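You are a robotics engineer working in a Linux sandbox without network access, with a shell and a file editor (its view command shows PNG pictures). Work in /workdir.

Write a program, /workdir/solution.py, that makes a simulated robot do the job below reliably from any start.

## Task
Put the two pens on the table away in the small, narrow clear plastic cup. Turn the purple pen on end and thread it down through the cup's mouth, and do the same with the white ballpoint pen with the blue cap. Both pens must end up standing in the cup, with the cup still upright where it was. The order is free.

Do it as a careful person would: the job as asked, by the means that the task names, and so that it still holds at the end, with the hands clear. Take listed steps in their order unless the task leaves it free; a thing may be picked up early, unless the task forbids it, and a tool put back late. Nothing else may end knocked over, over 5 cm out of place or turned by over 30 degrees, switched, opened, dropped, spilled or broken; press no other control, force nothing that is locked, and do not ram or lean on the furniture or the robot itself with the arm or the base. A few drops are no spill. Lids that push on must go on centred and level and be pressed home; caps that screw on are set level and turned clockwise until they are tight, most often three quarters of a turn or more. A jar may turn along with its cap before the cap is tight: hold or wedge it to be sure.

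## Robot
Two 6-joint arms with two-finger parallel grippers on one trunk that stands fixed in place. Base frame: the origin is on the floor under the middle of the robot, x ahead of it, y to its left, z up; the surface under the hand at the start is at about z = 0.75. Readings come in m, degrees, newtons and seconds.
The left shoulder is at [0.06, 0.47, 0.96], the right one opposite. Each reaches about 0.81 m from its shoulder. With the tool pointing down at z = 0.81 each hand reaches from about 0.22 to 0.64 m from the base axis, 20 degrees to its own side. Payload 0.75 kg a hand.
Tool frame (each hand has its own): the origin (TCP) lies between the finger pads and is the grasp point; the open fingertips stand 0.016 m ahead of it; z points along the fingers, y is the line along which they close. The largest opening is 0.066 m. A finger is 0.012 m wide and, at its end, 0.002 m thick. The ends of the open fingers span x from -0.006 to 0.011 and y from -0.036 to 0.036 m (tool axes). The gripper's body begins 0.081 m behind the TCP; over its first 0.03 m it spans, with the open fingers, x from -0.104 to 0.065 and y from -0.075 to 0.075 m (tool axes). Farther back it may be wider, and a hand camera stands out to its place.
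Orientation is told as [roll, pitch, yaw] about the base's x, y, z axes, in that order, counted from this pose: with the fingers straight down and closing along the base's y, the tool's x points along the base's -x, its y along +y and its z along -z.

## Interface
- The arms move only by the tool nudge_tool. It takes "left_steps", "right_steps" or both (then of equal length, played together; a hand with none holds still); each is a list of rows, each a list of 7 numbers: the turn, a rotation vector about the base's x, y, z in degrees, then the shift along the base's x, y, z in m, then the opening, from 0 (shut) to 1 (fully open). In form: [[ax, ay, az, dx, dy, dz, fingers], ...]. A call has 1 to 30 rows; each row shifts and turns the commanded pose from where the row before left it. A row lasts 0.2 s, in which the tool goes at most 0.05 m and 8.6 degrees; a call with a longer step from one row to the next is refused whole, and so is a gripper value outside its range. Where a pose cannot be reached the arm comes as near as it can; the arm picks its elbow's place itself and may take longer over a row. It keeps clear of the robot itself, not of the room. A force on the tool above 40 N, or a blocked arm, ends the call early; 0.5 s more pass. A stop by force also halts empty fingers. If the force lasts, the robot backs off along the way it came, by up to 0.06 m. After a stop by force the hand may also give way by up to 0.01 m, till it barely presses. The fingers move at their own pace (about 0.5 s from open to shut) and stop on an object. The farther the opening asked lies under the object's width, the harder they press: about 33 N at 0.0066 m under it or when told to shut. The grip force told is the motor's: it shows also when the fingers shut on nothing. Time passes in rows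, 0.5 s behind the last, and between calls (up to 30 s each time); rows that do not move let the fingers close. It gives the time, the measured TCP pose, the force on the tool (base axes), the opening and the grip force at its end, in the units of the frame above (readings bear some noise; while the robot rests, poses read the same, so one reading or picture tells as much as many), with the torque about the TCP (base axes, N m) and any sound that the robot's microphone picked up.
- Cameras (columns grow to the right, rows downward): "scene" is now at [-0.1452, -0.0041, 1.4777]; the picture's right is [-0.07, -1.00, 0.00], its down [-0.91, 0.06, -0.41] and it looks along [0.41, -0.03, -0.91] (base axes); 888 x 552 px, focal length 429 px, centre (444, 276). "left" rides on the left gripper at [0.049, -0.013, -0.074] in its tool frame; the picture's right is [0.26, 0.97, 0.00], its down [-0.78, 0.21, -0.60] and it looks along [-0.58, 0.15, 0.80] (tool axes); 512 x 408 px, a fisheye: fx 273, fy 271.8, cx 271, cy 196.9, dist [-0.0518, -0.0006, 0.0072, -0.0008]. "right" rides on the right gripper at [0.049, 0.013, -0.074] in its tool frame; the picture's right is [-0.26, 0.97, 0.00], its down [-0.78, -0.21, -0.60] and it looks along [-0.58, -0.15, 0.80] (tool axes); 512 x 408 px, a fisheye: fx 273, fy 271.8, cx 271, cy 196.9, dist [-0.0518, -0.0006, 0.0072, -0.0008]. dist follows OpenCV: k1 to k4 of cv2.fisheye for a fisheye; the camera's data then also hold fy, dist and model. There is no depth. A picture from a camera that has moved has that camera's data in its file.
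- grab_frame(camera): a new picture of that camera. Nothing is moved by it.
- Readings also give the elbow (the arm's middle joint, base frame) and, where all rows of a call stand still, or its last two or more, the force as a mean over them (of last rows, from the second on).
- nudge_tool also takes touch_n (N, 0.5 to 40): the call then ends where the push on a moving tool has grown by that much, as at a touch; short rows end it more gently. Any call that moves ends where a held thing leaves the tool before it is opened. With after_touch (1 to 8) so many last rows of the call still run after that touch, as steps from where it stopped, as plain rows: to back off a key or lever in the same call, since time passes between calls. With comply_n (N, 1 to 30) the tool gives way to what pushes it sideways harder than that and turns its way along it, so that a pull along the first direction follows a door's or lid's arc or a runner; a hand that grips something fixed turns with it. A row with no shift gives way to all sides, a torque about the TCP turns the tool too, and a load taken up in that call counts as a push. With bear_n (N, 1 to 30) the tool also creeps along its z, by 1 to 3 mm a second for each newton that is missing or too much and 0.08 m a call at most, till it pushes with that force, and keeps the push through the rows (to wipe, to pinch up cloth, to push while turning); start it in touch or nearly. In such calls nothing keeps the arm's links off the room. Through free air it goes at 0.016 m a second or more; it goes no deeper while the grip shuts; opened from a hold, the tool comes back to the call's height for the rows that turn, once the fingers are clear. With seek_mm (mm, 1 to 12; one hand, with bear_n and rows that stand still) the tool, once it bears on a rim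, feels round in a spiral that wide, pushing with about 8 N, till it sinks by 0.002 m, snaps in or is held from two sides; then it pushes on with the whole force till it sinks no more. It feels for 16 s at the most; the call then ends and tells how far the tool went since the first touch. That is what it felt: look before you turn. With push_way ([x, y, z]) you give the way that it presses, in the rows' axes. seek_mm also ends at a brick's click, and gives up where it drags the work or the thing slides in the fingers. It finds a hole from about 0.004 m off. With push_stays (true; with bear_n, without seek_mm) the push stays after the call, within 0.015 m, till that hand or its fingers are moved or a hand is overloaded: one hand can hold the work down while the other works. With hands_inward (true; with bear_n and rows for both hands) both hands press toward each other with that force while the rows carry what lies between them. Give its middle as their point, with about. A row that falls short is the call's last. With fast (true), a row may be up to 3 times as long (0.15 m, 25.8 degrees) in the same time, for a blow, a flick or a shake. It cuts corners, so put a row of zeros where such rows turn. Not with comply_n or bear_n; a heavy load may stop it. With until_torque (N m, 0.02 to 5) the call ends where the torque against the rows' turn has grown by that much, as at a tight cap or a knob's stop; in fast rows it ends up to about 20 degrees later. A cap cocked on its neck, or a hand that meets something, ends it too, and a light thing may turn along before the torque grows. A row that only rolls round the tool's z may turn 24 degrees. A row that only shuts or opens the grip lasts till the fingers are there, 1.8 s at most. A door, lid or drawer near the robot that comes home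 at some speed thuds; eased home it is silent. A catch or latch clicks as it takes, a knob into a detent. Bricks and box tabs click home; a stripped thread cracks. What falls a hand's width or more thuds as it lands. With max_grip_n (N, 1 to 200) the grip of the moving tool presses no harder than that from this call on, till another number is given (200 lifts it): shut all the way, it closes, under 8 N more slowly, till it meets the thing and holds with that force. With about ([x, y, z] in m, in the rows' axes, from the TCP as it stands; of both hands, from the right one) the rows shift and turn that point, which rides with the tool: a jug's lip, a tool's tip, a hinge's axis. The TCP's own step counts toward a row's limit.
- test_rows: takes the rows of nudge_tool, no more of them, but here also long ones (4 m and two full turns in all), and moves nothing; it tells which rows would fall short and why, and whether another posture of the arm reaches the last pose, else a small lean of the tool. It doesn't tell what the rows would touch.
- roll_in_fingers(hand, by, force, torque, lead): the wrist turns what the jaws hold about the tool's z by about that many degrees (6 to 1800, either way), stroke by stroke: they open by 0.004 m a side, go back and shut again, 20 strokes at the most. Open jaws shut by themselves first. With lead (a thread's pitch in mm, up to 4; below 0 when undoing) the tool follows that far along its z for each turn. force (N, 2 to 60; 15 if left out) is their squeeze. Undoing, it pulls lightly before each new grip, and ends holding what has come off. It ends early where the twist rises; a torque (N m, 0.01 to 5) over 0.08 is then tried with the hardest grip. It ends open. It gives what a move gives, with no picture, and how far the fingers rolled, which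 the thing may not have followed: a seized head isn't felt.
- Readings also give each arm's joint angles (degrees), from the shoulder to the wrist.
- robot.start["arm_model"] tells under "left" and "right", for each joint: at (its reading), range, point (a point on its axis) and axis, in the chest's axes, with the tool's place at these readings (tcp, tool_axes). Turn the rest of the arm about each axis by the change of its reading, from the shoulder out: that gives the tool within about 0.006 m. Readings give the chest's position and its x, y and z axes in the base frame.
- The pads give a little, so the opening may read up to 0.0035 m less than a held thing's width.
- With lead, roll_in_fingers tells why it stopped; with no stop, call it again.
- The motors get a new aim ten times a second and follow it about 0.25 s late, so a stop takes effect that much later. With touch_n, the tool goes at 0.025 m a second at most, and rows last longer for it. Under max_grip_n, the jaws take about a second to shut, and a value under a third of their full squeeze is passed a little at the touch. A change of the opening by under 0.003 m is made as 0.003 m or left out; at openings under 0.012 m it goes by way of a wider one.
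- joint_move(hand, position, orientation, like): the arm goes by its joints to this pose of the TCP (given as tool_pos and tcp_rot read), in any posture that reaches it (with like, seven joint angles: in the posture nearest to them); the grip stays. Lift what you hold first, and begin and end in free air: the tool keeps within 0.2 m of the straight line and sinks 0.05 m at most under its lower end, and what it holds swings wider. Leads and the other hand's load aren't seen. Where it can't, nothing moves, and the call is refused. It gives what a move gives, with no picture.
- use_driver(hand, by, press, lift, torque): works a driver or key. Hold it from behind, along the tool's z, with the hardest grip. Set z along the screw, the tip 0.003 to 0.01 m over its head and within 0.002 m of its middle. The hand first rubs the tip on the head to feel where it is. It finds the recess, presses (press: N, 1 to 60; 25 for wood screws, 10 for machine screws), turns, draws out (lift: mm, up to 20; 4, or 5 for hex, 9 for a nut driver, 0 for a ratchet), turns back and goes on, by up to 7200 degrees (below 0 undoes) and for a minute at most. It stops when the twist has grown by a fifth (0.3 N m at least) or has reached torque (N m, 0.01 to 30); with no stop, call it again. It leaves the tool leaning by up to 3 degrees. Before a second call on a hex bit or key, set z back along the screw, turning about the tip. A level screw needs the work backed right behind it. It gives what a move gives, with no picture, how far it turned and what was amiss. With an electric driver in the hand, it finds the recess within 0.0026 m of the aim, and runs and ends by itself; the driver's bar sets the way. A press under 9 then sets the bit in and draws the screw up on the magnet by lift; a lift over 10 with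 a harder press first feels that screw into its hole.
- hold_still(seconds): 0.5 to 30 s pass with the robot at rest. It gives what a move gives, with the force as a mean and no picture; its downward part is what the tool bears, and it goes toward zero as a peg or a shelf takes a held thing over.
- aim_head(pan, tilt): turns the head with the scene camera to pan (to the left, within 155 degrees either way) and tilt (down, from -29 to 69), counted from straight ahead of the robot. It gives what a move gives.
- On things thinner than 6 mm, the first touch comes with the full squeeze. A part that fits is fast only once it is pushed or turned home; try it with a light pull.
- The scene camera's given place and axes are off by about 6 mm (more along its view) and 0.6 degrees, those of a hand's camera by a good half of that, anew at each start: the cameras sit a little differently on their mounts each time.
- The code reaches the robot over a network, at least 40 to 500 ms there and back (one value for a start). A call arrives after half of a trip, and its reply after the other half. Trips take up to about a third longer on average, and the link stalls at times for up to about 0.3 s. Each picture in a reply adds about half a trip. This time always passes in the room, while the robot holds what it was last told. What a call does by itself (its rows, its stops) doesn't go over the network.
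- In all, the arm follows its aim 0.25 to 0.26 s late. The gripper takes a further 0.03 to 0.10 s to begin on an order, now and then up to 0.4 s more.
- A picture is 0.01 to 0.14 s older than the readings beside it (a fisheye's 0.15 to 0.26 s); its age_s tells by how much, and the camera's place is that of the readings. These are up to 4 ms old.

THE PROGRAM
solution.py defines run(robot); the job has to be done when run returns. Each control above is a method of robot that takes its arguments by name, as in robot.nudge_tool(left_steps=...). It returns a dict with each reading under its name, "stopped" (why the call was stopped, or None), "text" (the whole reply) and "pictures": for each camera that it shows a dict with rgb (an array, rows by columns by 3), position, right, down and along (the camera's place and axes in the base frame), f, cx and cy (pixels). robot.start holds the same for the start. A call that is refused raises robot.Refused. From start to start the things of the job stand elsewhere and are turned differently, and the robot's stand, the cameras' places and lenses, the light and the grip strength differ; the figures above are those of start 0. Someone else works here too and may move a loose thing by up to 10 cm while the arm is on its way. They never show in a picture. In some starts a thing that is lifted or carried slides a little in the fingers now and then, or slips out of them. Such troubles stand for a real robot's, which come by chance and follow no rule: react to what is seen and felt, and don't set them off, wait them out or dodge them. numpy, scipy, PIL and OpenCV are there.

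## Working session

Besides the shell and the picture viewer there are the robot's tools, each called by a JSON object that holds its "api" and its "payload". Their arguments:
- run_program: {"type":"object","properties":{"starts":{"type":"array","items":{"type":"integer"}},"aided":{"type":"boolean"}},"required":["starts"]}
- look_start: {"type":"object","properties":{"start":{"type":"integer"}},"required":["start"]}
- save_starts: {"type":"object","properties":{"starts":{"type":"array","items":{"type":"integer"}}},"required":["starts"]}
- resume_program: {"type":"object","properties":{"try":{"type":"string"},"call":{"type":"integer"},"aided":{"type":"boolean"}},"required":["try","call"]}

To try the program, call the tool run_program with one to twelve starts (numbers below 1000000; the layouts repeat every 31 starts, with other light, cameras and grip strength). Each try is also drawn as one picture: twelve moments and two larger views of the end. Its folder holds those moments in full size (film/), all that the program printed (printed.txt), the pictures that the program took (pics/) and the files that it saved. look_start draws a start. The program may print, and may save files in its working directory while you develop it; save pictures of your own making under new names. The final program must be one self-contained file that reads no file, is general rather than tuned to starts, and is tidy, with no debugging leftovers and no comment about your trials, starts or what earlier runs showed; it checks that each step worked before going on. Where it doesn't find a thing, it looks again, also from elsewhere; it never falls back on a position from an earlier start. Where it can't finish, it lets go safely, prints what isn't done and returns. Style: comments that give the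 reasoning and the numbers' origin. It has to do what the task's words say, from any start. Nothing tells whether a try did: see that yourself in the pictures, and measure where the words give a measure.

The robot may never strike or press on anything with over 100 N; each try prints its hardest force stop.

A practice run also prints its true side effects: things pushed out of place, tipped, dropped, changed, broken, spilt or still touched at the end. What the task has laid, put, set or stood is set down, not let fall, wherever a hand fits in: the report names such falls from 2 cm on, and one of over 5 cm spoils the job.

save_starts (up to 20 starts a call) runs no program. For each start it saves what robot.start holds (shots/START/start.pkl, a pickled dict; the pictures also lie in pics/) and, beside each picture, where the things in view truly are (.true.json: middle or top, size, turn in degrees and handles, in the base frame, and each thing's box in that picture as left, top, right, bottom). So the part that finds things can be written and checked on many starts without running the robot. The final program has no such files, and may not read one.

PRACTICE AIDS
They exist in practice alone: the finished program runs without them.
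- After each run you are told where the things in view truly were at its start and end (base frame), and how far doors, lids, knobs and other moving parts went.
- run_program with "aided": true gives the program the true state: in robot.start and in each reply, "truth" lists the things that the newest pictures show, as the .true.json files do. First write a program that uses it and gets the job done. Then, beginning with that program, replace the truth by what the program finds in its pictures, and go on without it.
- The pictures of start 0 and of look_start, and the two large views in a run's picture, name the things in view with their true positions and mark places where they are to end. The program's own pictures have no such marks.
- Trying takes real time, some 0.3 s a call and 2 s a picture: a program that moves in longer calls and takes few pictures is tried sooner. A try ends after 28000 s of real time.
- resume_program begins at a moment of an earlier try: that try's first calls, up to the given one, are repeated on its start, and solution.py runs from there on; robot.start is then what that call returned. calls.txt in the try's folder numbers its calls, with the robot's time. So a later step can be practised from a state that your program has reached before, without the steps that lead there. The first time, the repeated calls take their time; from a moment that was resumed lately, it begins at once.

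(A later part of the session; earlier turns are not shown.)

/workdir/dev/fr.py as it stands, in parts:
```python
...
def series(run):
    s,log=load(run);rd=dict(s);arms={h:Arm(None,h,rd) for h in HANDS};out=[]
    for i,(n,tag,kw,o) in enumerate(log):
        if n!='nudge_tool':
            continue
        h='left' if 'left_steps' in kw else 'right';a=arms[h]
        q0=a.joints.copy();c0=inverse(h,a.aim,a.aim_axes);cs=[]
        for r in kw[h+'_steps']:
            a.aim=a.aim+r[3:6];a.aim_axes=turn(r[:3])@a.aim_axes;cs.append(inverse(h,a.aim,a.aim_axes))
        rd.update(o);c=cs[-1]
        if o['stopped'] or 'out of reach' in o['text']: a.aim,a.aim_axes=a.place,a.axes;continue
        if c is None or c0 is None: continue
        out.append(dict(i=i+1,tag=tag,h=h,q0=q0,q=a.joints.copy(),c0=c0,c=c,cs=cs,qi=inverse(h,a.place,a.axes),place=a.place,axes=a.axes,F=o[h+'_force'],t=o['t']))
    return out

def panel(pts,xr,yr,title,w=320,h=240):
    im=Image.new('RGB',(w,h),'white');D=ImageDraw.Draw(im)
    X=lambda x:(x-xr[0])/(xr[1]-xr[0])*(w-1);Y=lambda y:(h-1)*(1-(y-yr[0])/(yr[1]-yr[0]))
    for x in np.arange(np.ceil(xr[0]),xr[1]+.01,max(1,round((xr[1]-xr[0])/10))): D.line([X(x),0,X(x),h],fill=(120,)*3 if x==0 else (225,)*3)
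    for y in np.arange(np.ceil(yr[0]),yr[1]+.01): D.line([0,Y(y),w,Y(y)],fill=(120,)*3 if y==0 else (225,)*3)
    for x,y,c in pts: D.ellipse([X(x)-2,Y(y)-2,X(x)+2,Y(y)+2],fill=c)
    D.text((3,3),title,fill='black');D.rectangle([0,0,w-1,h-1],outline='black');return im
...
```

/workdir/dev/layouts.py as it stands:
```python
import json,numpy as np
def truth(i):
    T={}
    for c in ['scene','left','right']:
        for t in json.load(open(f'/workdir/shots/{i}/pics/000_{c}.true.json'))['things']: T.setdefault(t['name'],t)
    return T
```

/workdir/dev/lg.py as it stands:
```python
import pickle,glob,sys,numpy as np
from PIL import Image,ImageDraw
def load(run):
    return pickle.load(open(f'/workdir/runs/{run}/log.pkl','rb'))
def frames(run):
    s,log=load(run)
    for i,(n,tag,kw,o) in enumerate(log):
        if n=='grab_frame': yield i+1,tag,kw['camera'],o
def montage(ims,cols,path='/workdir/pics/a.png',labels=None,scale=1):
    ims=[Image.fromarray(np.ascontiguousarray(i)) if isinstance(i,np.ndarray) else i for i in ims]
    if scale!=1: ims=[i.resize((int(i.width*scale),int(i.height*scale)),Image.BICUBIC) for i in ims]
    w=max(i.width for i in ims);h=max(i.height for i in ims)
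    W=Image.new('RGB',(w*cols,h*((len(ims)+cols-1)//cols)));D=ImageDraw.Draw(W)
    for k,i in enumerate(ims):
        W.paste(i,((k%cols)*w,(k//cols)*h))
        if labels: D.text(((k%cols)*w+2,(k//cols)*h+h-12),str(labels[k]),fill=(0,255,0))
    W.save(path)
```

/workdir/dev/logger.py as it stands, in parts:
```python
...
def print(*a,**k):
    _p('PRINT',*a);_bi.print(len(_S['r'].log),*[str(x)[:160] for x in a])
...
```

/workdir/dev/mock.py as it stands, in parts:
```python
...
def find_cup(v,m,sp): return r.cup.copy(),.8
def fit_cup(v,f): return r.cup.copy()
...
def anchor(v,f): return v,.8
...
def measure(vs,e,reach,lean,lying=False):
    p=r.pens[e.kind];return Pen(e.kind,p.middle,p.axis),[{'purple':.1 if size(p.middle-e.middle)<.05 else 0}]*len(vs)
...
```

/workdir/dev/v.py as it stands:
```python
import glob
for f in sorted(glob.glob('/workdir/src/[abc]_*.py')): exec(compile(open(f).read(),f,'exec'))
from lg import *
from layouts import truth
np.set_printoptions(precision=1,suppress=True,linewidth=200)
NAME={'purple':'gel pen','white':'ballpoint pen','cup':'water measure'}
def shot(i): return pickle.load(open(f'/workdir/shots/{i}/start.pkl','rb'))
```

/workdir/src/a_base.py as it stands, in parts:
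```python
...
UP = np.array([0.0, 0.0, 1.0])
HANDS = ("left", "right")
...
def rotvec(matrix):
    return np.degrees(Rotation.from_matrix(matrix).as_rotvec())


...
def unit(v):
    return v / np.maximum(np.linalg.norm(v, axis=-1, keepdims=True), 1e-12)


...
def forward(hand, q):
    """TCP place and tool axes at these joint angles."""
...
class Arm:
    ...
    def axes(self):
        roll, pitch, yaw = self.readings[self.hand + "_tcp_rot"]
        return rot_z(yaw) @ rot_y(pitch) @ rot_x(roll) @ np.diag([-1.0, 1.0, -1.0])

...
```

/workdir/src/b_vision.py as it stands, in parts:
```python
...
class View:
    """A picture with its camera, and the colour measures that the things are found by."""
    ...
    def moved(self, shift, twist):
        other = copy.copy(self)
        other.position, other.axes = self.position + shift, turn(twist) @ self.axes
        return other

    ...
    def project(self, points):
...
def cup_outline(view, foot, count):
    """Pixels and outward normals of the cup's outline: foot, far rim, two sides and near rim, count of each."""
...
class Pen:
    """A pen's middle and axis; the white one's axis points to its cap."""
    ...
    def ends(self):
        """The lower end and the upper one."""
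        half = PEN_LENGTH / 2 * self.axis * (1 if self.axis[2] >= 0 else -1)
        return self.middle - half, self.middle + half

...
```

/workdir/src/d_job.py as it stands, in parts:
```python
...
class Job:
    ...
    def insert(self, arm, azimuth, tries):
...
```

View /workdir/pics/a.png

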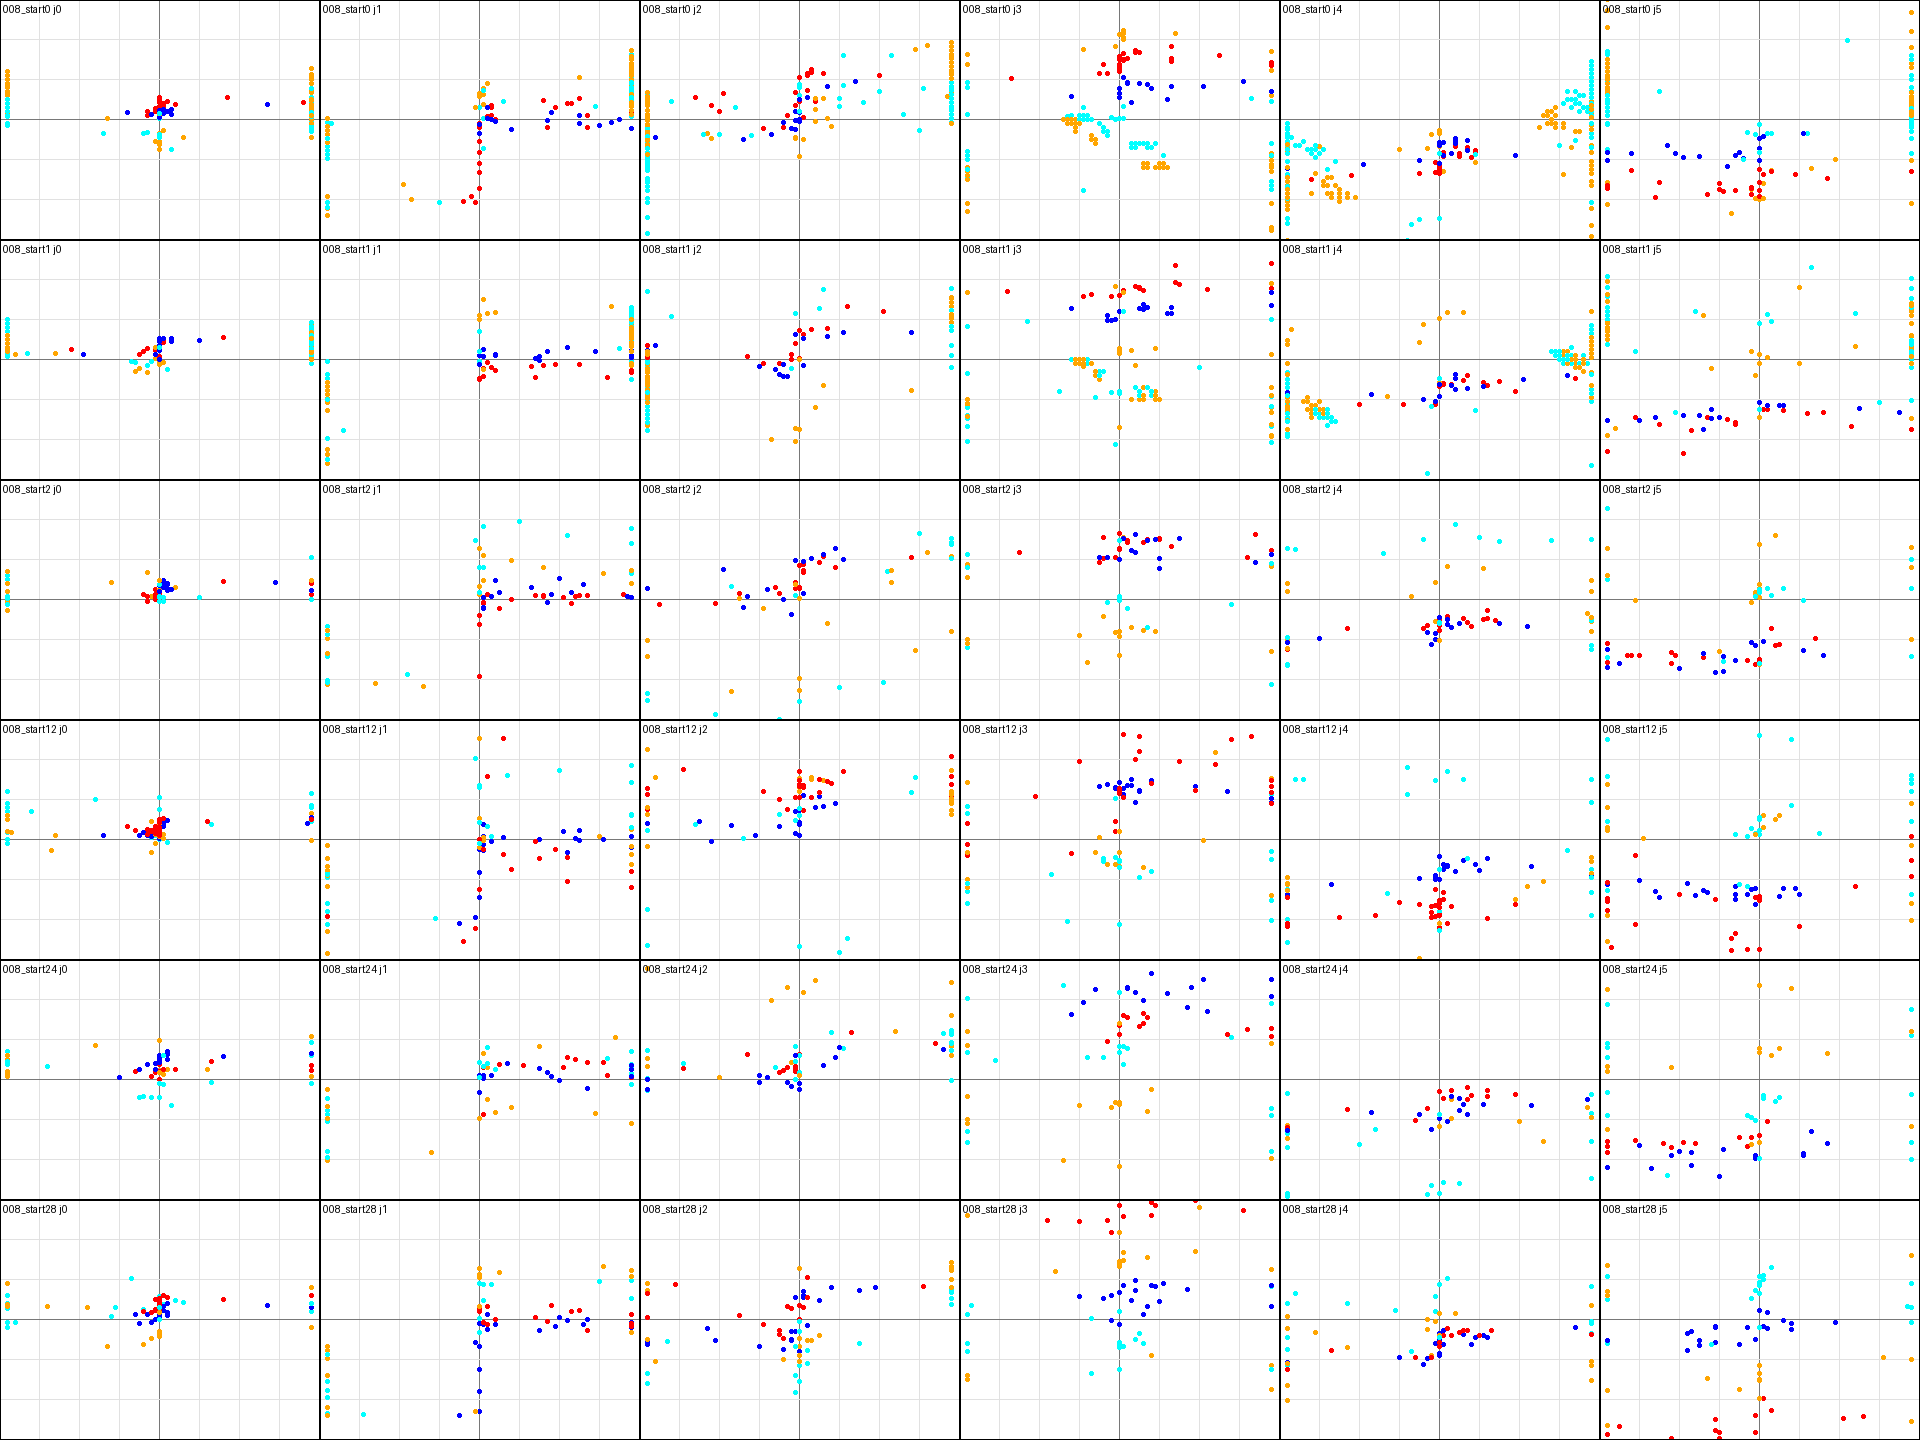

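```bash
cd /workdir && sed -i "s/F=o\[h+'_force'\],/F=o[h+'_force'],T=o[h+'_torque'],/" dev/fr.py && cat > /tmp/f2.py <<'E'
import sys;sys.path.insert(0,'/workdir/dev')
from fr import *
def jac(h,q):
    p,M=forward(h,q);J=[]
    for j in range(6):
        p2,M2=forward(h,q+np.eye(6)[j]*.01);J.append(np.r_[(p2-p)/np.radians(.01),rotvec(M2@M.T)/.01])
    return np.array(J).T
ims=[];rows=[]
for run in sys.argv[1:]:
    S=[d for d in series(run) if 'touch_down' not in d['tag']]
    for d in S: d['tau']=jac(d['h'],d['q']).T@np.r_[d['F'],d['T']]
    col=lambda d:{('left',1):'blue',('left',0):'cyan',('right',1):'red',('right',0):'orange'}[d['h'],'insert/steer' in d['tag']]
    for j in range(5):
        ims.append(panel([(np.clip(d['q'][j]-d['q0'][j],-3.8,3.8),d['tau'][j]*(1 if j in(1,) else 2 if j<3 else 10),col(d)) for d in S],(-4,4),(-8,8),f'{run} j{j} tau'))
    pts=[]
    for h in HANDS:
        H=[d for d in S if d['h']==h]
        for a,b in zip(H,H[1:]):
            if 'go' in b['tag'] and abs(b['q']-a['q']).max()<8:
                pts.append((b['tau'][1]-a['tau'][1],(b['c']-b['q']-a['c']+a['q'])[1],col(b)))
                rows.append(np.r_[b['tau']-a['tau'],b['c']-b['q']-a['c']+a['q']])
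    ims.append(panel(pts,(-12,12),(-3,3),'dtau vs de j1'))
montage(ims,6)
R=np.array(rows);np.set_printoptions(precision=3)
for j in range(6):
    k=R[:,j]@R[:,6+j]/(R[:,j]@R[:,j]);print(j,k,np.std(R[:,6+j]),np.std(R[:,6+j]-k*R[:,j]))
E
python3 /tmp/f2.py 008_start{0,1,2,12,24,28}
```

```text
0 -0.01688345688717696 0.12985000460396187 0.1282725751766114
1 -0.13956282774032353 0.38182254248565556 0.30881092998031073
2 -0.1314520947831268 0.3752417729225058 0.239585702515547
3 0.05952967408680424 0.25294043993736837 0.24975802084163606
4 -0.004969845660730391 0.2359038317861212 0.23571367926040346
5 0.1116065860023776 0.30071815452424994 0.3006368675420222
```

View /workdir/pics/a.png

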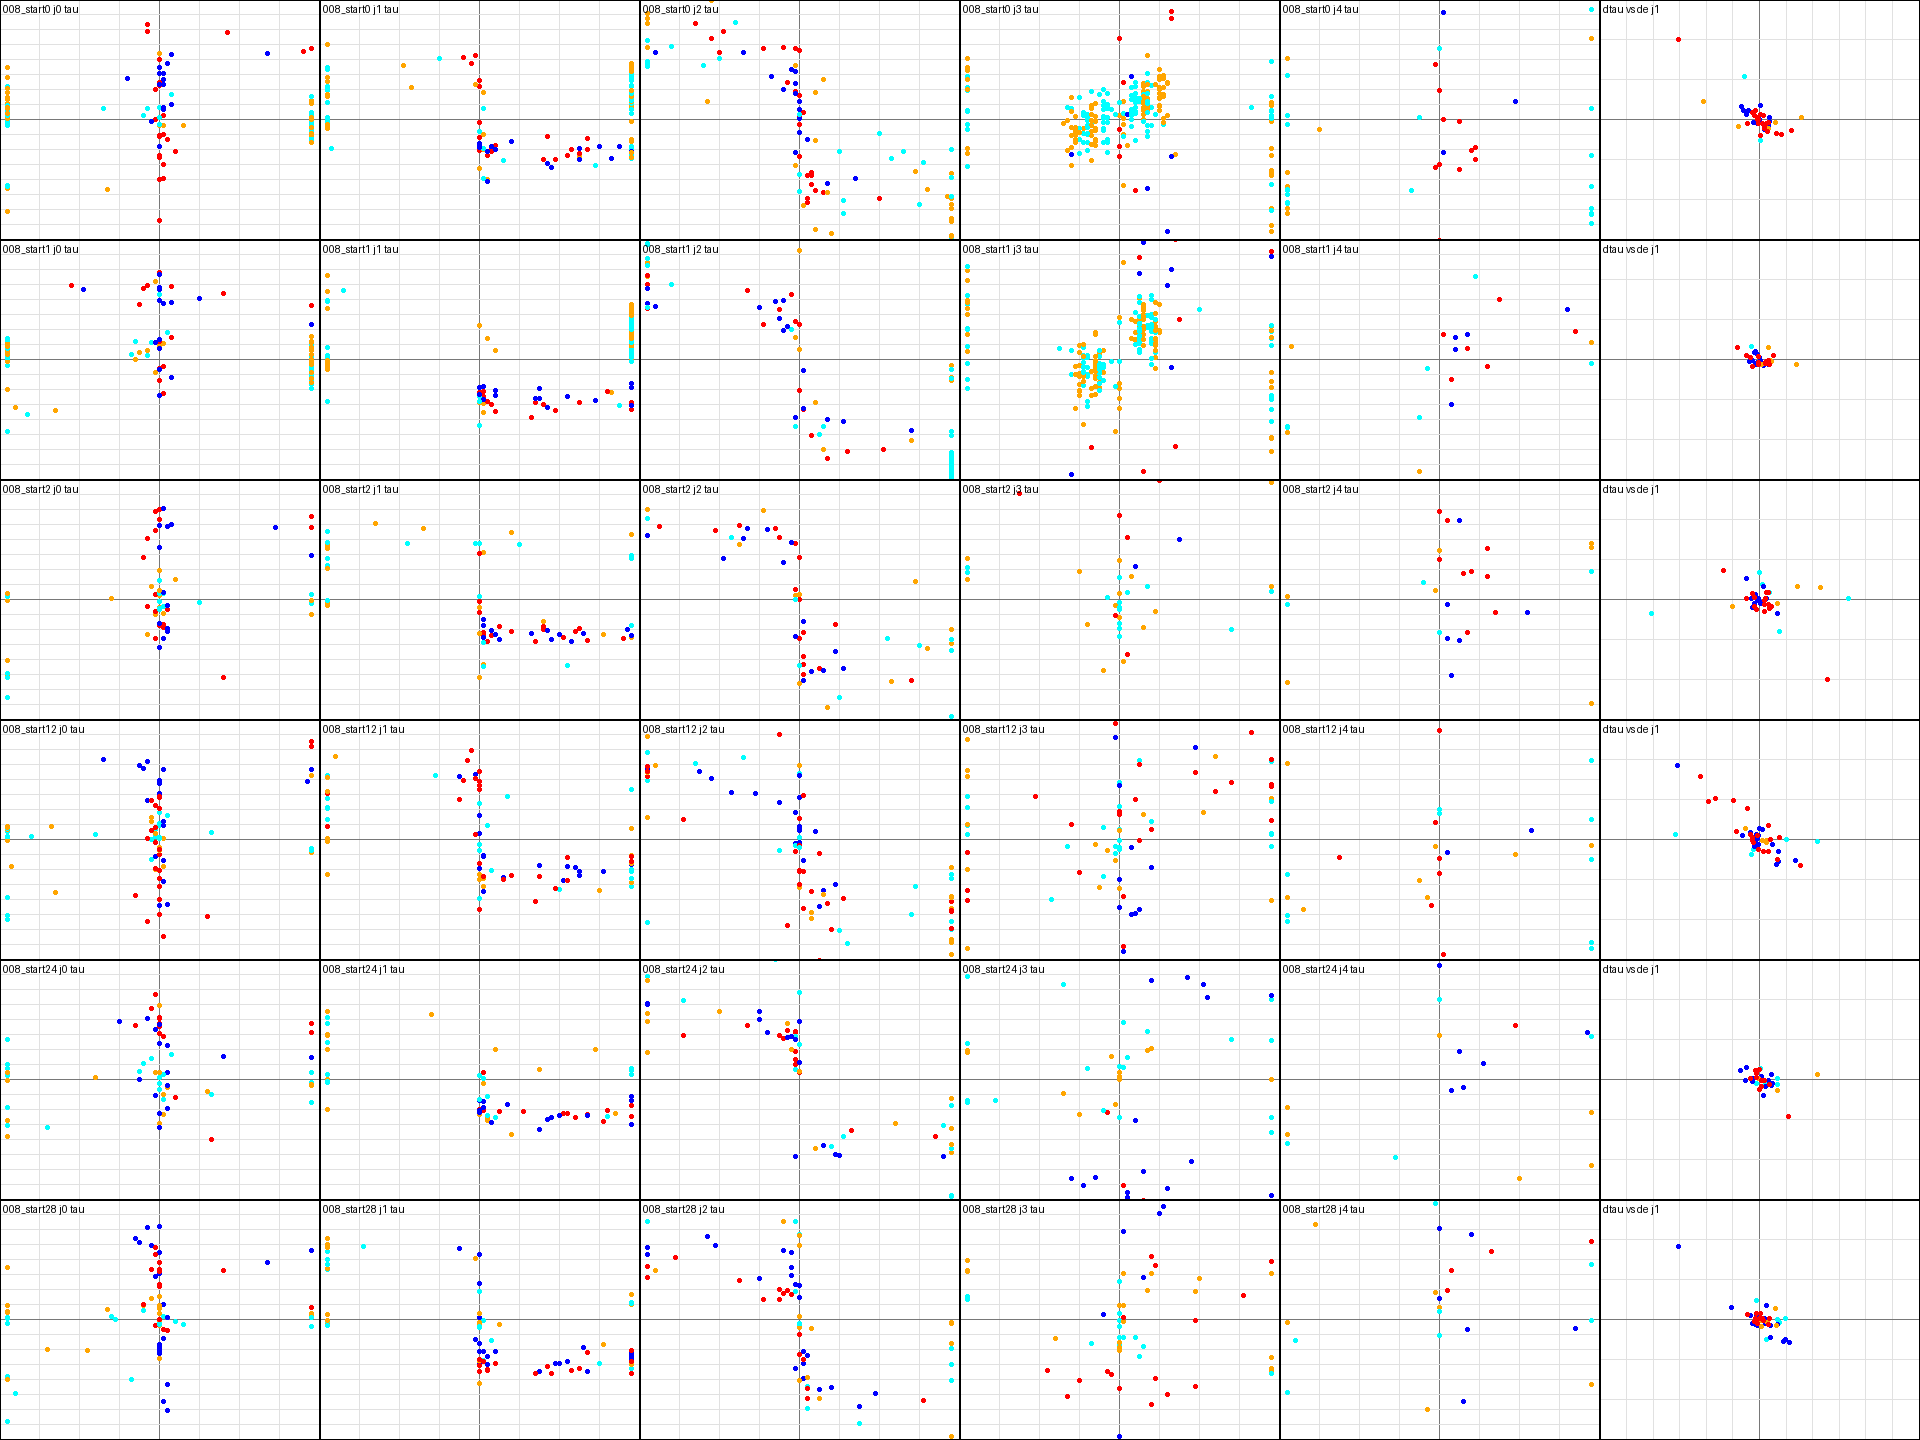

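```bash
cd /workdir && cat > /tmp/f3.py <<'E'
import sys;sys.path.insert(0,'/workdir/dev')
from fr import *
np.set_printoptions(precision=2)
def resid(S,w,which,adapt=0):
    out=[]
    for h in HANDS:
        b=np.zeros(6)
        for d in S:
            if d['h']!=h: continue
            c=d['c0'];b0=b.copy()
            for cc in d['cs']:
                if cc is None: continue
                b=np.clip(b+cc-c,-w/2,w/2);c=cc
            pred=d['c']-d['c0']-(b-b0);act=d['q']-d['q0']
            if which in d['tag'] and abs(act[:3]).max()<8: out.append(np.r_[act-pred,1e3*(forward(h,d['q'])[0]-forward(h,d['q0']+pred)[0]),d['i']])
    return np.array(out)
SS={r:series(r) for r in sys.argv[1:]}
for which in ('insert/steer','pick/go'):
  for r,S in SS.items():
    ws=np.arange(0,3.5,.1);E=np.array([np.sqrt(np.mean(np.minimum(resid(S,np.full(6,w),which)[:,:6]**2,1),0)) for w in ws])
    print(which,r,'w',ws[E.argmin(0)],'err',E.min(0),'raw',E[0])
for w in (np.zeros(6),np.array([.3,2.2,.9,.3,.3,.3])):
    R=np.vstack([resid(S,w,'insert/steer') for S in SS.values()])
    print(np.sqrt((R[:,:9]**2).mean(0)),np.percentile(np.linalg.norm(R[:,6:9],axis=1),[50,90,97,100]))
print(R[np.linalg.norm(R[:,6:9],axis=1)>4])
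E
python3 /tmp/f3.py 008_start{0,1,2,12,24,28}
```

```text
insert/steer 008_start0 w [0.2 2.1 0.8 0.3 0.5 0.4] err [0.07 0.12 0.16 0.13 0.09 0.18] raw [0.11 0.26 0.34 0.23 0.21 0.33]
insert/steer 008_start1 w [0.3 1.  0.7 0.3 0.5 0.4] err [0.06 0.12 0.16 0.14 0.11 0.16] raw [0.15 0.13 0.38 0.24 0.26 0.3 ]
insert/steer 008_start2 w [0.3 2.  0.9 0.2 0.4 0.3] err [0.08 0.15 0.19 0.19 0.15 0.22] raw [0.12 0.34 0.45 0.22 0.26 0.29]
insert/steer 008_start12 w [0.3 2.3 0.6 1.  0.3 0.2] err [0.06 0.31 0.25 0.35 0.12 0.37] raw [0.11 0.5  0.32 0.41 0.18 0.39]
insert/steer 008_start24 w [0.4 1.  0.6 0.2 0.5 0.5] err [0.1  0.17 0.14 0.24 0.11 0.13] raw [0.19 0.31 0.3  0.27 0.28 0.31]
insert/steer 008_start28 w [0.3 2.1 1.1 0.2 0.7 0.4] err [0.07 0.12 0.22 0.21 0.11 0.21] raw [0.13 0.28 0.36 0.27 0.3  0.35]
pick/go 008_start0 w [0.3 0.5 0.7 2.4 0.9 0.3] err [0.07 0.29 0.34 0.08 0.16 0.14] raw [0.09 0.44 0.42 0.11 0.29 0.17]
pick/go 008_start1 w [0.3 0.3 0.3 2.4 0.4 0.4] err [0.05 0.2  0.27 0.17 0.14 0.15] raw [0.16 0.23 0.32 0.17 0.18 0.32]
pick/go 008_start2 w [0.4 0.8 0.9 0.1 0.4 0.3] err [0.05 0.23 0.45 0.05 0.2  0.05] raw [0.12 0.39 0.64 0.07 0.34 0.14]
pick/go 008_start12 w [0.3 0.5 0.1 0.  0.1 0.5] err [0.06 0.19 0.32 0.12 0.2  0.07] raw [0.15 0.23 0.33 0.12 0.21 0.18]
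pick/go 008_start24 w [0.3 0.2 0.4 0.3 0.4 0.2] err [0.02 0.21 0.16 0.09 0.18 0.12] raw [0.11 0.23 0.26 0.13 0.26 0.17]
pick/go 008_start28 w [0.2 0.5 0.6 0.4 0.4 2.4] err [0.09 0.07 0.18 0.06 0.18 0.19] raw [0.13 0.24 0.36 0.12 0.23 0.23]
[0.13 0.46 0.38 0.3  0.25 0.34 1.55 1.23 4.41] [ 2.21  6.37 14.56 23.49]
[0.08 0.21 0.21 0.24 0.14 0.24 0.81 0.67 2.43] [ 1.16  2.78  4.02 22.21]
[[ -0.02   0.3    0.51   0.34  -0.08  -0.46   0.02   0.58  -4.77  94.  ]
 [  0.07   0.64   0.    -0.04   0.    -0.01  -0.87   0.4   -7.99 112.  ]
 [  0.     0.51   0.1   -0.88   0.     1.    -0.59  -0.71  -8.49 113.  ]
 [  0.02  -1.57  -0.14   1.21   0.3   -0.     1.54   3.03  21.94 155.  ]
 [  0.05  -0.95  -0.46   0.25   0.2    0.27   1.09   2.71  15.1  156.  ]
 [ -0.02   0.19   0.55   0.7    0.16  -0.4   -0.57   1.49  -4.12 100.  ]]
```

```bash
cd /workdir && for s in 0 1 2 12 24 28; do echo "== $s"; grep -E "pick|anchor|see_held|second|inspect" runs/008_start$s/out.txt | awk 'NR<=26' | sed -e 's/np.float64(\([0-9]*\.[0-9][0-9]\)[0-9]*)/\1/' -e 's/dtip \[[^]]*\]//' -e 's/  */ /g' | cut -c1-150; done
```

```text
== 0
[4] pick purple [423.6 -9.6] Grasp(cost=np.float32(0.58214885), hand='right', end=-1, slant=10)
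[27] anchor 0.70 [ 0.1 -10.3 1.8] [ 0.8 1.5 -1.3]
[30] see_held purple tip [ 11.2 -36.5 182.9] lean [-2. -8.7] [[141], [141]] ERR [-2.3 3.6 2.5] cup [339.6 10. ]
[35] see_held purple tip [ 8.4 -29.6 95.2] lean [-0. -4.] [[138], [141]] ERR [-1.6 2.3 1.6] cup [339.8 9.8]
[41] see_held purple tip [ 2.7 -0.3 86.6] lean [ 0.5 -3.8] [[141], [144]] ERR [-0.7 1.9 0.9] cup [339.8 10. ]
[47] see_held purple tip [-2.4 -1.5 82.9] lean [ 1.4 -3.3] [[141], [141]] ERR [-0.6 2.3 0.3] cup [339.8 9.9]
[53] see_held purple tip [ 0.8 -0.6 89.2] lean [ 0.4 -3.9] [[141], [144]] ERR [-0.7 2.4 0.6] cup [339.9 9.8]
[58] see_held purple tip [ 1. 0.1 56.5] lean [-0.1 -4.4] [[141], [138]] ERR [-0.1 1.5 0.8] cup [339.9 9.8]
[64] see_held purple tip [ 2.2 -4.6 19.6] lean [ 0.3 -3.9] [[138], [132]] ERR [-0.5 1.4 3. ] cup [339.8 9.5]
[71] inspect purple tip [ 2.2 -6.2 7.2] lean [-0.2 0.6] [[138], [129]] ERR [-0.1 1.6 3.7] cup [339.5 9.7]
[73] pick white [359.5 127.7] Grasp(cost=0.60, hand='left', end=1, slant=10)
[94] anchor 0.44 [-3.8 -4.8 1.3] [0.5 0.7 0.4]
[96] anchor 0.66 [ -6.5 -13.9 6.7] [2.1 0.1 1.3]
[98] inspect purple tip [ 2.1 -7. 6.4] lean [0. 0.7] [[141], [132]] ERR [0.1 0.9 2.9] cup [339.8 10.4]
[98] second [-1.6 10.2] [-4.5 4.5] [2.3 4.6] az -101
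[101] see_held white tip [-13.6 32.1 168.8] lean [2.5 5.7] [[48, 87], [45, 96]] ERR [-1.4 2.3 3.9] cup [339.7 10.2]
[106] see_held white tip [-7.4 38.7 96. ] lean [2.1 4.6] [[45, 60], [45, 96]] ERR [0.3 1.5 3.2] cup [339.8 10.4]
[110] see_held white tip [-1.2 10.7 89. ] lean [2.7 4.5] [[0, 60], [45, 96]] ERR [-0.8 1.4 5.2] cup [339.6 10.3]
[116] see_held white tip [-1.8 8. 58.4] lean [3. 4.2] [[0, 54], [42, 96]] ERR [-1. 1.3 4.6] cup [339.7 10.3]
[122] see_held white tip [-3. 4.4 23.1] lean [3. 4.7] [[0, 36], [18, 90]] ERR [-0.2 1.3 8.2] cup [339.6 10.2]
[130] inspect purple tip [ 2.3 -8.2 7.3] lean [0.4 0.6] [[141], [129]] ERR [-0.2 0.6 3.8] cup [339.4 10. ]
[130] inspect white tip [-5.3 2.8 7.9] lean [2.2 1.2] [[0, 12], [0, 99]] ERR [-2.6 0.3 4.3] cup [339.4 10. ]
[134] anchor 0.68 [-1.6 -7.5 0.2] [ 0.2 1.2 -1.4]
[136] inspect purple tip [ 4.9 -7.9 9.9] lean [0.6 0.6] [[9], [126]] ERR [2.7 0.8 6.3] cup [338.8 9.9]
[138] inspect purple tip [ 5.8 -7.7 8.3] lean [0.2 0.5] [[9], [129]] ERR [3.1 1. 4.8] cup [338.8 9.7]
[140] inspect white tip [ 2.7 10. 10.8] lean [-2. -5.5] [[0, 60], [0, 78]] ERR [ 0.2 -0.9 6.9] cup [339. 9.8]
== 1
[4] pick purple [ 325.2 -110.4] Grasp(cost=0.28, hand='right', end=1, slant=10)
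[26] anchor 0.76 [-5.4 -3.4 -1.9] [ 1.9 -1.7 -1.8]
[29] see_held purple tip [-22.7 -25.9 160.5] lean [-1.9 -1.8] [[129], [135]] ERR [-1. 0.8 -0.1] cup [513.2 39.1]
[34] see_held purple tip [-10.1 -27.5 94.8] lean [ 1.7 -4.3] [[132], [129]] ERR [-0.9 1.2 0. ] cup [513.4 39.2]
[39] see_held purple tip [ 1. -1.6 85.6] lean [ 1.9 -3.9] [[135], [138]] ERR [-0.7 0.5 -1.1] cup [513.3 39.3]
[45] see_held purple tip [-0.7 1.2 58. ] lean [ 0.8 -4. ] [[135], [141]] ERR [-0.6 0.1 -0.7] cup [513.6 39. ]
[51] see_held purple tip [ 1.1 -1.9 20.9] lean [ 1.7 -4.4] [[129], [135]] ERR [-1.8 0.6 0.2] cup [513.7 39.1]
[58] inspect purple tip [ 4.1 -7.7 7.9] lean [-0.4 -0.1] [[126], [123]] ERR [-0.4 0.2 4.4] cup [513.3 39.3]
[60] pick white [440. 114.9] Grasp(cost=np.float32(0.16666667), hand='left', end=1, slant=10)
[80] anchor 0.64 [-8.2 4.2 0.9] [-1.5 -1.7 2.7]
[82] inspect purple tip [ 5.3 -7.1 6.4] lean [0.7 0. ] [[132], [120]] ERR [2.2 0.9 2.9] cup [512.4 38.9]
[82] second [-4.5 7.4] [-4.5 4.5] [0. 2.3] az -76
[85] see_held white tip [-36.7 27.5 147.7] lean [-1.2 0.2] [[48, 51], [45, 87]] ERR [ 2.8 -1.2 1.2] cup [512.9 39. ]
[90] see_held white tip [-26.3 31.1 94.7] lean [0.4 2.3] [[45, 57], [36, 75]] ERR [ 3.3 -1. 2.2] cup [512.5 38.8]
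[95] see_held white tip [-4.3 7.5 86. ] lean [1. 2.6] [[45, 54], [36, 87]] ERR [ 2.9 -1.3 1.4] cup [512.6 38.8]
[100] see_held white tip [-6. 5.8 58.9] lean [-0.5 2.4] [[48, 39], [36, 93]] ERR [ 2.3 -1.2 1.4] cup [512.2 38.7]
[106] see_held white tip [-5.6 6.2 18.8] lean [-0.8 0.5] [[12, 69], [0, 93]] ERR [ 0.4 -1.2 1.3] cup [512.4 38.5]
[113] inspect purple tip [ 4.7 -7.3 6. ] lean [1. 0.] [[132], [114]] ERR [1.9 0.7 2.5] cup [512.4 38.6]
[113] inspect white tip [ 4. -11.9 18.2] lean [ 0.1 -2.5] [[0, 45], [0, 84]] ERR [ 10.1 -21.1 14.7] cup [512.4 38.6]
[117] anchor 0.71 [-7.3 -2.1 -4.2] [ 1.3 -2. -2. ]
[119] inspect purple tip [ 6.2 -6.9 7.6] lean [0.9 0.2] [[6], [114]] ERR [3.4 1.3 4.1] cup [511.9 38. ]
[121] inspect purple tip [ 4.2 -6.9 7.3] lean [-0. 0.] [[6], [117]] ERR [0.1 1.1 3.8] cup [511.7 38.1]
[123] inspect white tip [ 1.2 -13.9 4.6] lean [ 0.1 -0.6] [[0, 0], [0, 75]] ERR [ 7.4 -20.7 1.1] cup [511.7 38.2]
[125] inspect white tip [ 11.8 -13.1 -15.1] lean [ 1. -1.1] [[0, 93], [0, 96]] ERR [ 19.2 -20.5 -18.6] cup [511.7 38.3]
[153] anchor 0.60 [-10.2 2. -0.3] [-1.3 -2.2 2.8]
[155] inspect purple tip [ 5.4 -7.1 4.6] lean [0.6 0. ] [[132], [114]] ERR [2.3 1. 1.1] cup [512.2 38.4]
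== 2
[4] pick purple [ 448.6 -128. ] Grasp(cost=1.65, hand='right', end=1, slant=5)
[26] anchor 0.52 [3.1 4.3 0.9] [1.7 1.3 1.4]
[29] see_held purple tip [ 5. -25.7 170.3] lean [ 6.2 -7.9] [[141], [144]] ERR [ 2.8 -1.5 -1.3] cup [366.7 -1.2]
[34] see_held purple tip [ 6.9 -28.7 92.9] lean [-0.4 -3.9] [[141], [144]] ERR [ 2.4 -1.6 -1.8] cup [366.9 -1.2]
[40] see_held purple tip [-0.7 -0.9 85.5] lean [ 1.4 -3.1] [[141], [147]] ERR [ 1. -0.8 -2.1] cup [367. -1.2]
[46] see_held purple tip [ 0.1 1.6 57.4] lean [ 0.3 -4.5] [[144], [150]] ERR [ 1.5 -1.1 -0.3] cup [367. -1.3]
[52] see_held purple tip [ 0.9 -3.3 21.8] lean [ 0.5 -5. ] [[138], [144]] ERR [ 0.6 -0.6 3. ] cup [367. -1.3]
[60] inspect purple tip [ 2.3 -7.3 6.9] lean [ 0.6 -0.7] [[117], [132]] ERR [ 1.1 -0.2 3.4] cup [367.2 -1.2]
[62] pick white [422.5 102.1] Grasp(cost=1.29, hand='left', end=-1, slant=5)
[88] anchor 0.67 [ 6.4 1.3 -1.4] [ 1.2 3.3 -1.4]
[90] inspect purple tip [ 3. -7.2 6.4] lean [-0.3 -0.6] [[135], [138]] ERR [0.7 0. 2.9] cup [366.4 -1.4]
[90] second [-0.1 8.9] [-3. 6.] [2.3 2.3] az -99
[93] see_held white tip [ -6.5 44.3 166.3] lean [1. 2.2] [[48, 75], [54, 87]] ERR [-2.3 -1.9 -0.3] cup [366.3 -1.2]
[98] see_held white tip [-5.2 37.9 97.4] lean [2.6 3.4] [[48, 69], [54, 87]] ERR [-1.9 -0.8 -0.3] cup [366.3 -1.3]
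[102] see_held white tip [-1. 11. 86.2] lean [3.8 1.3] [[48, 48], [51, 87]] ERR [-1.2 -0.3 -0.5] cup [366.4 -1.2]
[108] see_held white tip [-2.5 6.3 56. ] lean [2.3 3.5] [[51, 84], [57, 87]] ERR [-1.6 -0.3 -1.7] cup [366.5 -1.2]
[113] see_held white tip [-4.1 7.6 19.4] lean [3.9 1.4] [[21, 54], [45, 87]] ERR [-3.2 0.4 -0.2] cup [366.4 -1.1]
[120] inspect purple tip [ 3. -7.5 6.8] lean [-0.2 -0.3] [[132], [132]] ERR [0.7 0.2 3.3] cup [366.1 -1.2]
[120] inspect white tip [-4.1 9.8 4.9] lean [ 2. -2.4] [[0, 63], [51, 84]] ERR [-4.6 0.8 1.3] cup [366.1 -1.2]
== 12
[4] pick white [457.5 187.1] Grasp(cost=1.35, hand='left', end=1, slant=10)
[27] anchor 0.68 [-8.4 -4.7 2.2] [2.4 1.3 1.5]
[30] see_held white tip [-38. 41. 166.] lean [-0. -1.9] [[48, 75], [42, 90]] ERR [-8.1 -7.4 4.5] cup [433. 122.6]
[35] see_held white tip [-2.3 29.7 96.9] lean [-0.5 4.5] [[45, 63], [45, 90]] ERR [-6.9 -5.6 5.2] cup [433. 122.7]
[40] see_held white tip [ 3.8 1.7 85.9] lean [1.1 4. ] [[45, 54], [45, 87]] ERR [-4.8 -4.2 4.2] cup [433. 122.6]
[46] see_held white tip [-0.9 0.2 84.6] lean [1.3 3.9] [[45, 54], [45, 78]] ERR [-5.3 -3.9 3.9] cup [433.2 122.7]
[51] see_held white tip [ 0.1 -1.2 57.8] lean [0.2 4. ] [[45, 69], [45, 96]] ERR [-4.6 -4.1 4.1] cup [433.3 122.8]
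[57] see_held white tip [ 2.1 5.8 21.4] lean [0.4 4.1] [[48, 81], [27, 96]] ERR [-4.3 -4. 4.7] cup [433. 122.6]
[65] inspect white tip [ 4.2 9.8 13.1] lean [-10.3 -19.9] [[9, 87], [0, 99]] ERR [ 1.1 -2.6 7.6] cup [433.7 122.3]
[69] anchor 0.64 [-14.2 11.5 4. ] [ 0.4 -1.5 -0.8]
[71] inspect purple tip [-0. -0. 3.5] lean [0. 0.] [[0], [0]] ERR [-47. 250. 69.] cup [433.9 121.6]
[73] inspect purple tip [-0. -0. 3.5] lean [-0. 0.] [[0], [0]] ERR [-47. 250. 69.] cup [434.1 121.6]
[75] inspect white tip [-0.3 0.2 40.5] lean [-12.8 -17.6] [[0, 78], [0, 84]] ERR [-6.4 -9.6 35.3] cup [433.9 121.5]
[77] inspect white tip [ 5.5 11.2 8.7] lean [-11.7 -19.1] [[45, 90], [0, 99]] ERR [ 0.8 -0.3 3.2] cup [433.9 121.6]
[78] pick purple [ 480. -125.4] Grasp(cost=0.16, hand='right', end=-1, slant=10)
[100] anchor 0.65 [-14.1 11.8 4.8] [ 0.5 -1.1 -0.7]
[102] inspect white tip [ 5.2 11.9 7.6] lean [-11. -19.7] [[45, 90], [0, 99]] ERR [ 1.3 -0.3 2. ] cup [433.1 122. ]
[102] second [6. 2.6] [ 6. -6.] [0. 6.8] az 82
[105] see_held purple tip [ 3.1 28.1 156.3] lean [5.4 6.7] [[129], [132]] ERR [ 1.8 -2.5 -0. ] cup [433.7 121.5]
[110] see_held purple tip [25.9 27.3 94.9] lean [-0. 6.7] [[120], [132]] ERR [ 1.9 -1.3 -0.1] cup [433.6 121.7]
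[126] anchor 0.49 [-5.6 9.1 3.8] [ 1. 0.3 -0.5]
[128] inspect white tip [ 2.8 12.7 7.5] lean [ -7.6 -21.4] [[48, 90], [0, 99]] ERR [ 1. -0.5 1.9] cup [424.2 108.7]
[128] second [6.1 2.7] [ 9. -3.] [-2.3 4.6] az 90
[131] see_held purple tip [ 26.6 48.1 150.9] lean [-1.5 -2.7] [[135], [138]] ERR [ 3.7 -1.3 -1.7] cup [424.8 108.7]
[136] see_held purple tip [19.2 27.9 99.2] lean [-2.7 4.7] [[141], [138]] ERR [ 2.9 -0.1 -2.7] cup [424.7 108.7]
[142] see_held purple tip [ 6. 3.6 87.2] lean [-2.6 4.7] [[141], [138]] ERR [ 1.7 -0.5 -1.6] cup [424.8 108.6]
== 24
[4] pick purple [525.7 -83.5] Grasp(cost=2.41, hand='right', end=-1, slant=10)
[25] anchor 0.40 [ 1.9 -11.1 -1.5] [ 2.9 -3.2 -0.9]
[27] anchor 0.44 [ -0.1 -5.5 -15.8] [ 0.9 -3.4 -0.3]
[29] anchor 0.79 [ 0.2 -4.5 1.8] [ 1.5 -3.4 -0.9]
[32] see_held purple tip [ 4. -37.7 157.6] lean [ 3.8 -2.7] [[141], [147]] ERR [0.7 0.8 0.9] cup [373. -78.4]
[37] see_held purple tip [ -0.7 -30.4 94.7] lean [ 0.1 -3.8] [[144], [147]] ERR [1.4 0.8 0.1] cup [372.9 -78.3]
[41] see_held purple tip [-1.2 0.1 86.1] lean [ 0.3 -3.8] [[144], [150]] ERR [-0.7 1.2 -0.6] cup [373. -78.2]
[46] see_held purple tip [ 0.3 0.3 56.4] lean [ 0.7 -3.6] [[144], [150]] ERR [-0.9 0.8 -0.2] cup [373.1 -78.2]
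[51] see_held purple tip [ 0.7 -5.4 20.8] lean [ 1. -4.1] [[144], [147]] ERR [-0.1 0.4 1.1] cup [372.8 -78.1]
[58] inspect purple tip [ 1.5 -6.6 7.3] lean [-0.5 0.6] [[129], [132]] ERR [-0.2 1.2 3.8] cup [372.9 -78.2]
[60] pick white [486.7 77.6] Grasp(cost=1.42, hand='left', end=-1, slant=18)
[84] anchor 0.69 [11. 0.1 3.2] [-0.6 1.4 -2.6]
[86] inspect purple tip [ 0.9 -6.7 4.6] lean [0.5 0.6] [[135], [129]] ERR [0.5 1.1 1.1] cup [372.4 -78.2]
[86] second [-1.5 10.4] [-1.5 7.5] [0. 2.3] az -84
[89] see_held white tip [ -5.2 36.8 162.8] lean [-3.6 1. ] [[48, 54], [51, 87]] ERR [1.3 2.1 2.2] cup [372.5 -78.2]
[94] see_held white tip [-10.4 39.1 94.5] lean [-0.1 2.6] [[48, 9], [57, 87]] ERR [0.5 1.3 0.9] cup [372.7 -78.2]
[98] see_held white tip [-1.2 10.7 86.9] lean [0.2 2.3] [[48, 0], [51, 87]] ERR [1. 1.7 1.4] cup [372.7 -78.3]
[103] see_held white tip [-4.7 7.1 55.7] lean [0.5 3.8] [[51, 18], [54, 87]] ERR [-0.1 -0.1 0. ] cup [372.6 -78.1]
[109] see_held white tip [ 0.8 11.5 19.6] lean [-0.2 0.6] [[24, 0], [45, 87]] ERR [-0.5 1.3 -0.9] cup [372.7 -78.1]
[117] inspect purple tip [ 0.6 -7.2 4.9] lean [0.1 0.7] [[129], [120]] ERR [-0.3 0.7 1.4] cup [372.9 -78.1]
[117] inspect white tip [ 20.3 4.8 -13.7] lean [-0.4 -0.4] [[0, 84], [57, 87]] ERR [ 20.9 -2.7 -17.2] cup [372.9 -78.1]
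== 28
[4] pick white [328.8 172.7] Grasp(cost=1.01, hand='left', end=-1, slant=10)
[26] anchor 0.32 [-11.3 -15.2 4.5] [0.2 0.4 0.2]
[28] anchor 0.69 [ -5.3 -13.1 0.3] [-0.1 0.6 0.4]
[31] see_held white tip [-14.7 34.7 167.2] lean [-0.3 2.7] [[48, 84], [42, 75]] ERR [-0. 1.1 -2.4] cup [511.5 88.2]
[36] see_held white tip [-9.9 29.7 95.7] lean [0.5 3.1] [[48, 57], [48, 69]] ERR [ 0.7 0.6 -1.9] cup [511.4 88.3]
[41] see_held white tip [ 3.4 1. 86.5] lean [1.2 4. ] [[48, 15], [42, 87]] ERR [ 1. 1.1 -2.1] cup [511.5 88.1]
[47] see_held white tip [-3.1 2. 79.9] lean [2.7 3.2] [[48, 24], [45, 84]] ERR [ 1.3 1.1 -2.8] cup [511.7 88. ]
[50] see_held white tip [-0.2 0.3 85.6] lean [1.6 3.9] [[48, 15], [45, 87]] ERR [ 0.8 1.2 -3.1] cup [511.8 88. ]
[56] see_held white tip [-3.4 -0.8 53.5] lean [1.5 3.5] [[51, 36], [45, 87]] ERR [ 0.4 0.7 -3.2] cup [511.6 88.2]
[61] see_held white tip [ 2.8 7.1 19.3] lean [1.4 3.1] [[51, 15], [48, 87]] ERR [ 0.5 0. -4.3] cup [511.5 88.2]
[69] inspect white tip [ 4.4 11.4 0.4] lean [-0.2 -0.9] [[51, 6], [54, 87]] ERR [ 1.1 1.4 -3.1] cup [511.6 88.1]
[71] pick purple [360.8 -53.3] Grasp(cost=0.24, hand='right', end=1, slant=10)
[94] anchor 0.83 [-2.9 -1.6 4.4] [-0.4 0.1 -0.9]
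[96] inspect white tip [ 2. 11. 2.6] lean [ 1.1 -0.7] [[51, 87], [54, 87]] ERR [ 0.4 1.1 -1. ] cup [511. 88.2]
[96] second [-1.5 -5.9] [-1.5 -3. ] [ 0. -2.3] az 69
[99] see_held purple tip [-25.3 -36.4 169. ] lean [ 1.2 -3. ] [[132], [132]] ERR [3.3 1.9 0.4] cup [510.7 88.1]
[104] see_held purple tip [-12. -34.9 95.9] lean [-0.4 -2.4] [[132], [132]] ERR [ 2.5 1.1 -0.7] cup [510.5 88.2]
[108] see_held purple tip [-3.2 -5.3 87.4] lean [ 0.3 -2.6] [[129], [135]] ERR [ 1.2 1.4 -0.2] cup [510.7 88.2]
[114] see_held purple tip [ 0.4 -6.1 59.2] lean [-0.4 -2.3] [[135], [135]] ERR [ 0.8 1.1 -0.4] cup [511. 88.3]
[120] see_held purple tip [-3.3 -1.4 21.6] lean [-0.2 -2.3] [[132], [138]] ERR [-0.6 1.7 1.1] cup [510.8 88.2]
[128] inspect white tip [ 0.1 11.7 4.1] lean [ 1.3 -0.6] [[51, 87], [54, 87]] ERR [-1.2 1.9 0.5] cup [510.9 88.3]
[128] inspect purple tip [-0.9 -4.7 7.6] lean [0.9 0.6] [[123], [144]] ERR [-0.7 1. 4.1] cup [510.9 88.3]
```

```bash
cd /workdir && cat > dev/ov.py <<'E'
"""ov.py run anchor_call hand_call kind : replay one measurement and draw it"""
import sys;sys.path.insert(0,'/workdir/dev')
exec(open('/workdir/dev/v.py').read())
def pic(log,i):
    n,tag,kw,o=log[i-1];assert n=='grab_frame',n
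    return o['pictures'][kw['camera']],{t['name']:t for t in o.get('truth') or []}
def draw(view,rgb,cup,pens,half,scale,centre=None):
    c=view.project(cup+[0,0,.08] if centre is None else centre).astype(int);x0,y0=c[0]-half*2//3,c[1]-half
    im=Image.fromarray(rgb).crop((x0,y0,x0+half*4//3,y0+2*half));im=im.resize((int(im.width*scale),int(im.height*scale)),Image.BICUBIC);D=ImageDraw.Draw(im)
    P=lambda p:tuple((p-[x0,y0])*scale)
    for p in cup_outline(view,cup,14)[0]: x,y=P(p);D.ellipse([x-1,y-1,x+1,y+1],fill=(0,255,0))
    for pen,col in pens:
        ac=unit(np.cross(pen.axis,pen.middle-view.position))*pen.radius
        for s in (-1,1):
            for p in view.project(np.linspace(*pen.ends(),12)+s*ac): x,y=P(p);D.ellipse([x-1,y-1,x+1,y+1],fill=col)
    return im
if __name__=='__main__':
    run,ia,kind=sys.argv[1],int(sys.argv[2]),sys.argv[3]
    s,log=load(run);ims=[]
    cup=find_cup(View(pic(log,4)[0]),np.array([.48,0,.75]),.32)[0]
    pa,_=pic(log,ia);va=View(pa);m,sc=anchor(va,cup);sh,tw=m.position-va.position,rotvec(m.axes@va.axes.T)
    for ih in map(int,sys.argv[4:]):
        ph,T=pic(log,ih);ps,T2=pic(log,ih+1);T.update(T2);vs=[View(ph).moved(sh,tw),View(ps)];cup=fit_cup(vs,cup)
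        tc=np.array(T['water measure']['centre']);tc[2]=.75;t=T[NAME[kind]];print(t)
        tp=np.array(t['centre'])-tc+cup
        pen,seen=max((measure(vs,Pen(kind,tp,w*UP),.02,25) for w in (1,-1)),key=lambda o:sum(sum(x.values()) for x in o[1]))
        print(ih,(pen.middle-tp)*1e3,seen)
        for v,p,h,k in zip(vs,(ph,ps),(130,52),(3,7.5)): ims.append(draw(v,p['rgb'],cup,[(pen,(255,255,0)),(Pen(kind,tp,pen.axis),(255,0,0))],h,k))
    montage(ims,4)
E
python3 dev/ov.py 008_start12 27 white 50 56 && echo ok
```

```text
{'name': 'ballpoint pen', 'centre': [0.456, 0.119, 0.876], 'size': [0.01, 0.145, 0.009], 'yaw': 2.0, 'tilt': 95, 'foot_top_z': [0.803, 0.949]}
50 [-4.6 -4.1  3.9] [{'blue': 0.045000000000000005, 'white': 0.07200000000000002}, {'blue': 0.045000000000000005, 'white': 0.09600000000000004}]
{'name': 'ballpoint pen', 'centre': [0.458, 0.126, 0.839], 'size': [0.01, 0.145, 0.009], 'yaw': 2.0, 'tilt': 96, 'foot_top_z': [0.766, 0.912]}
56 [-4.3 -4.   4.4] [{'blue': 0.045000000000000005, 'white': 0.08400000000000003}, {'blue': 0.026999999999999996, 'white': 0.09600000000000004}]
ok
```

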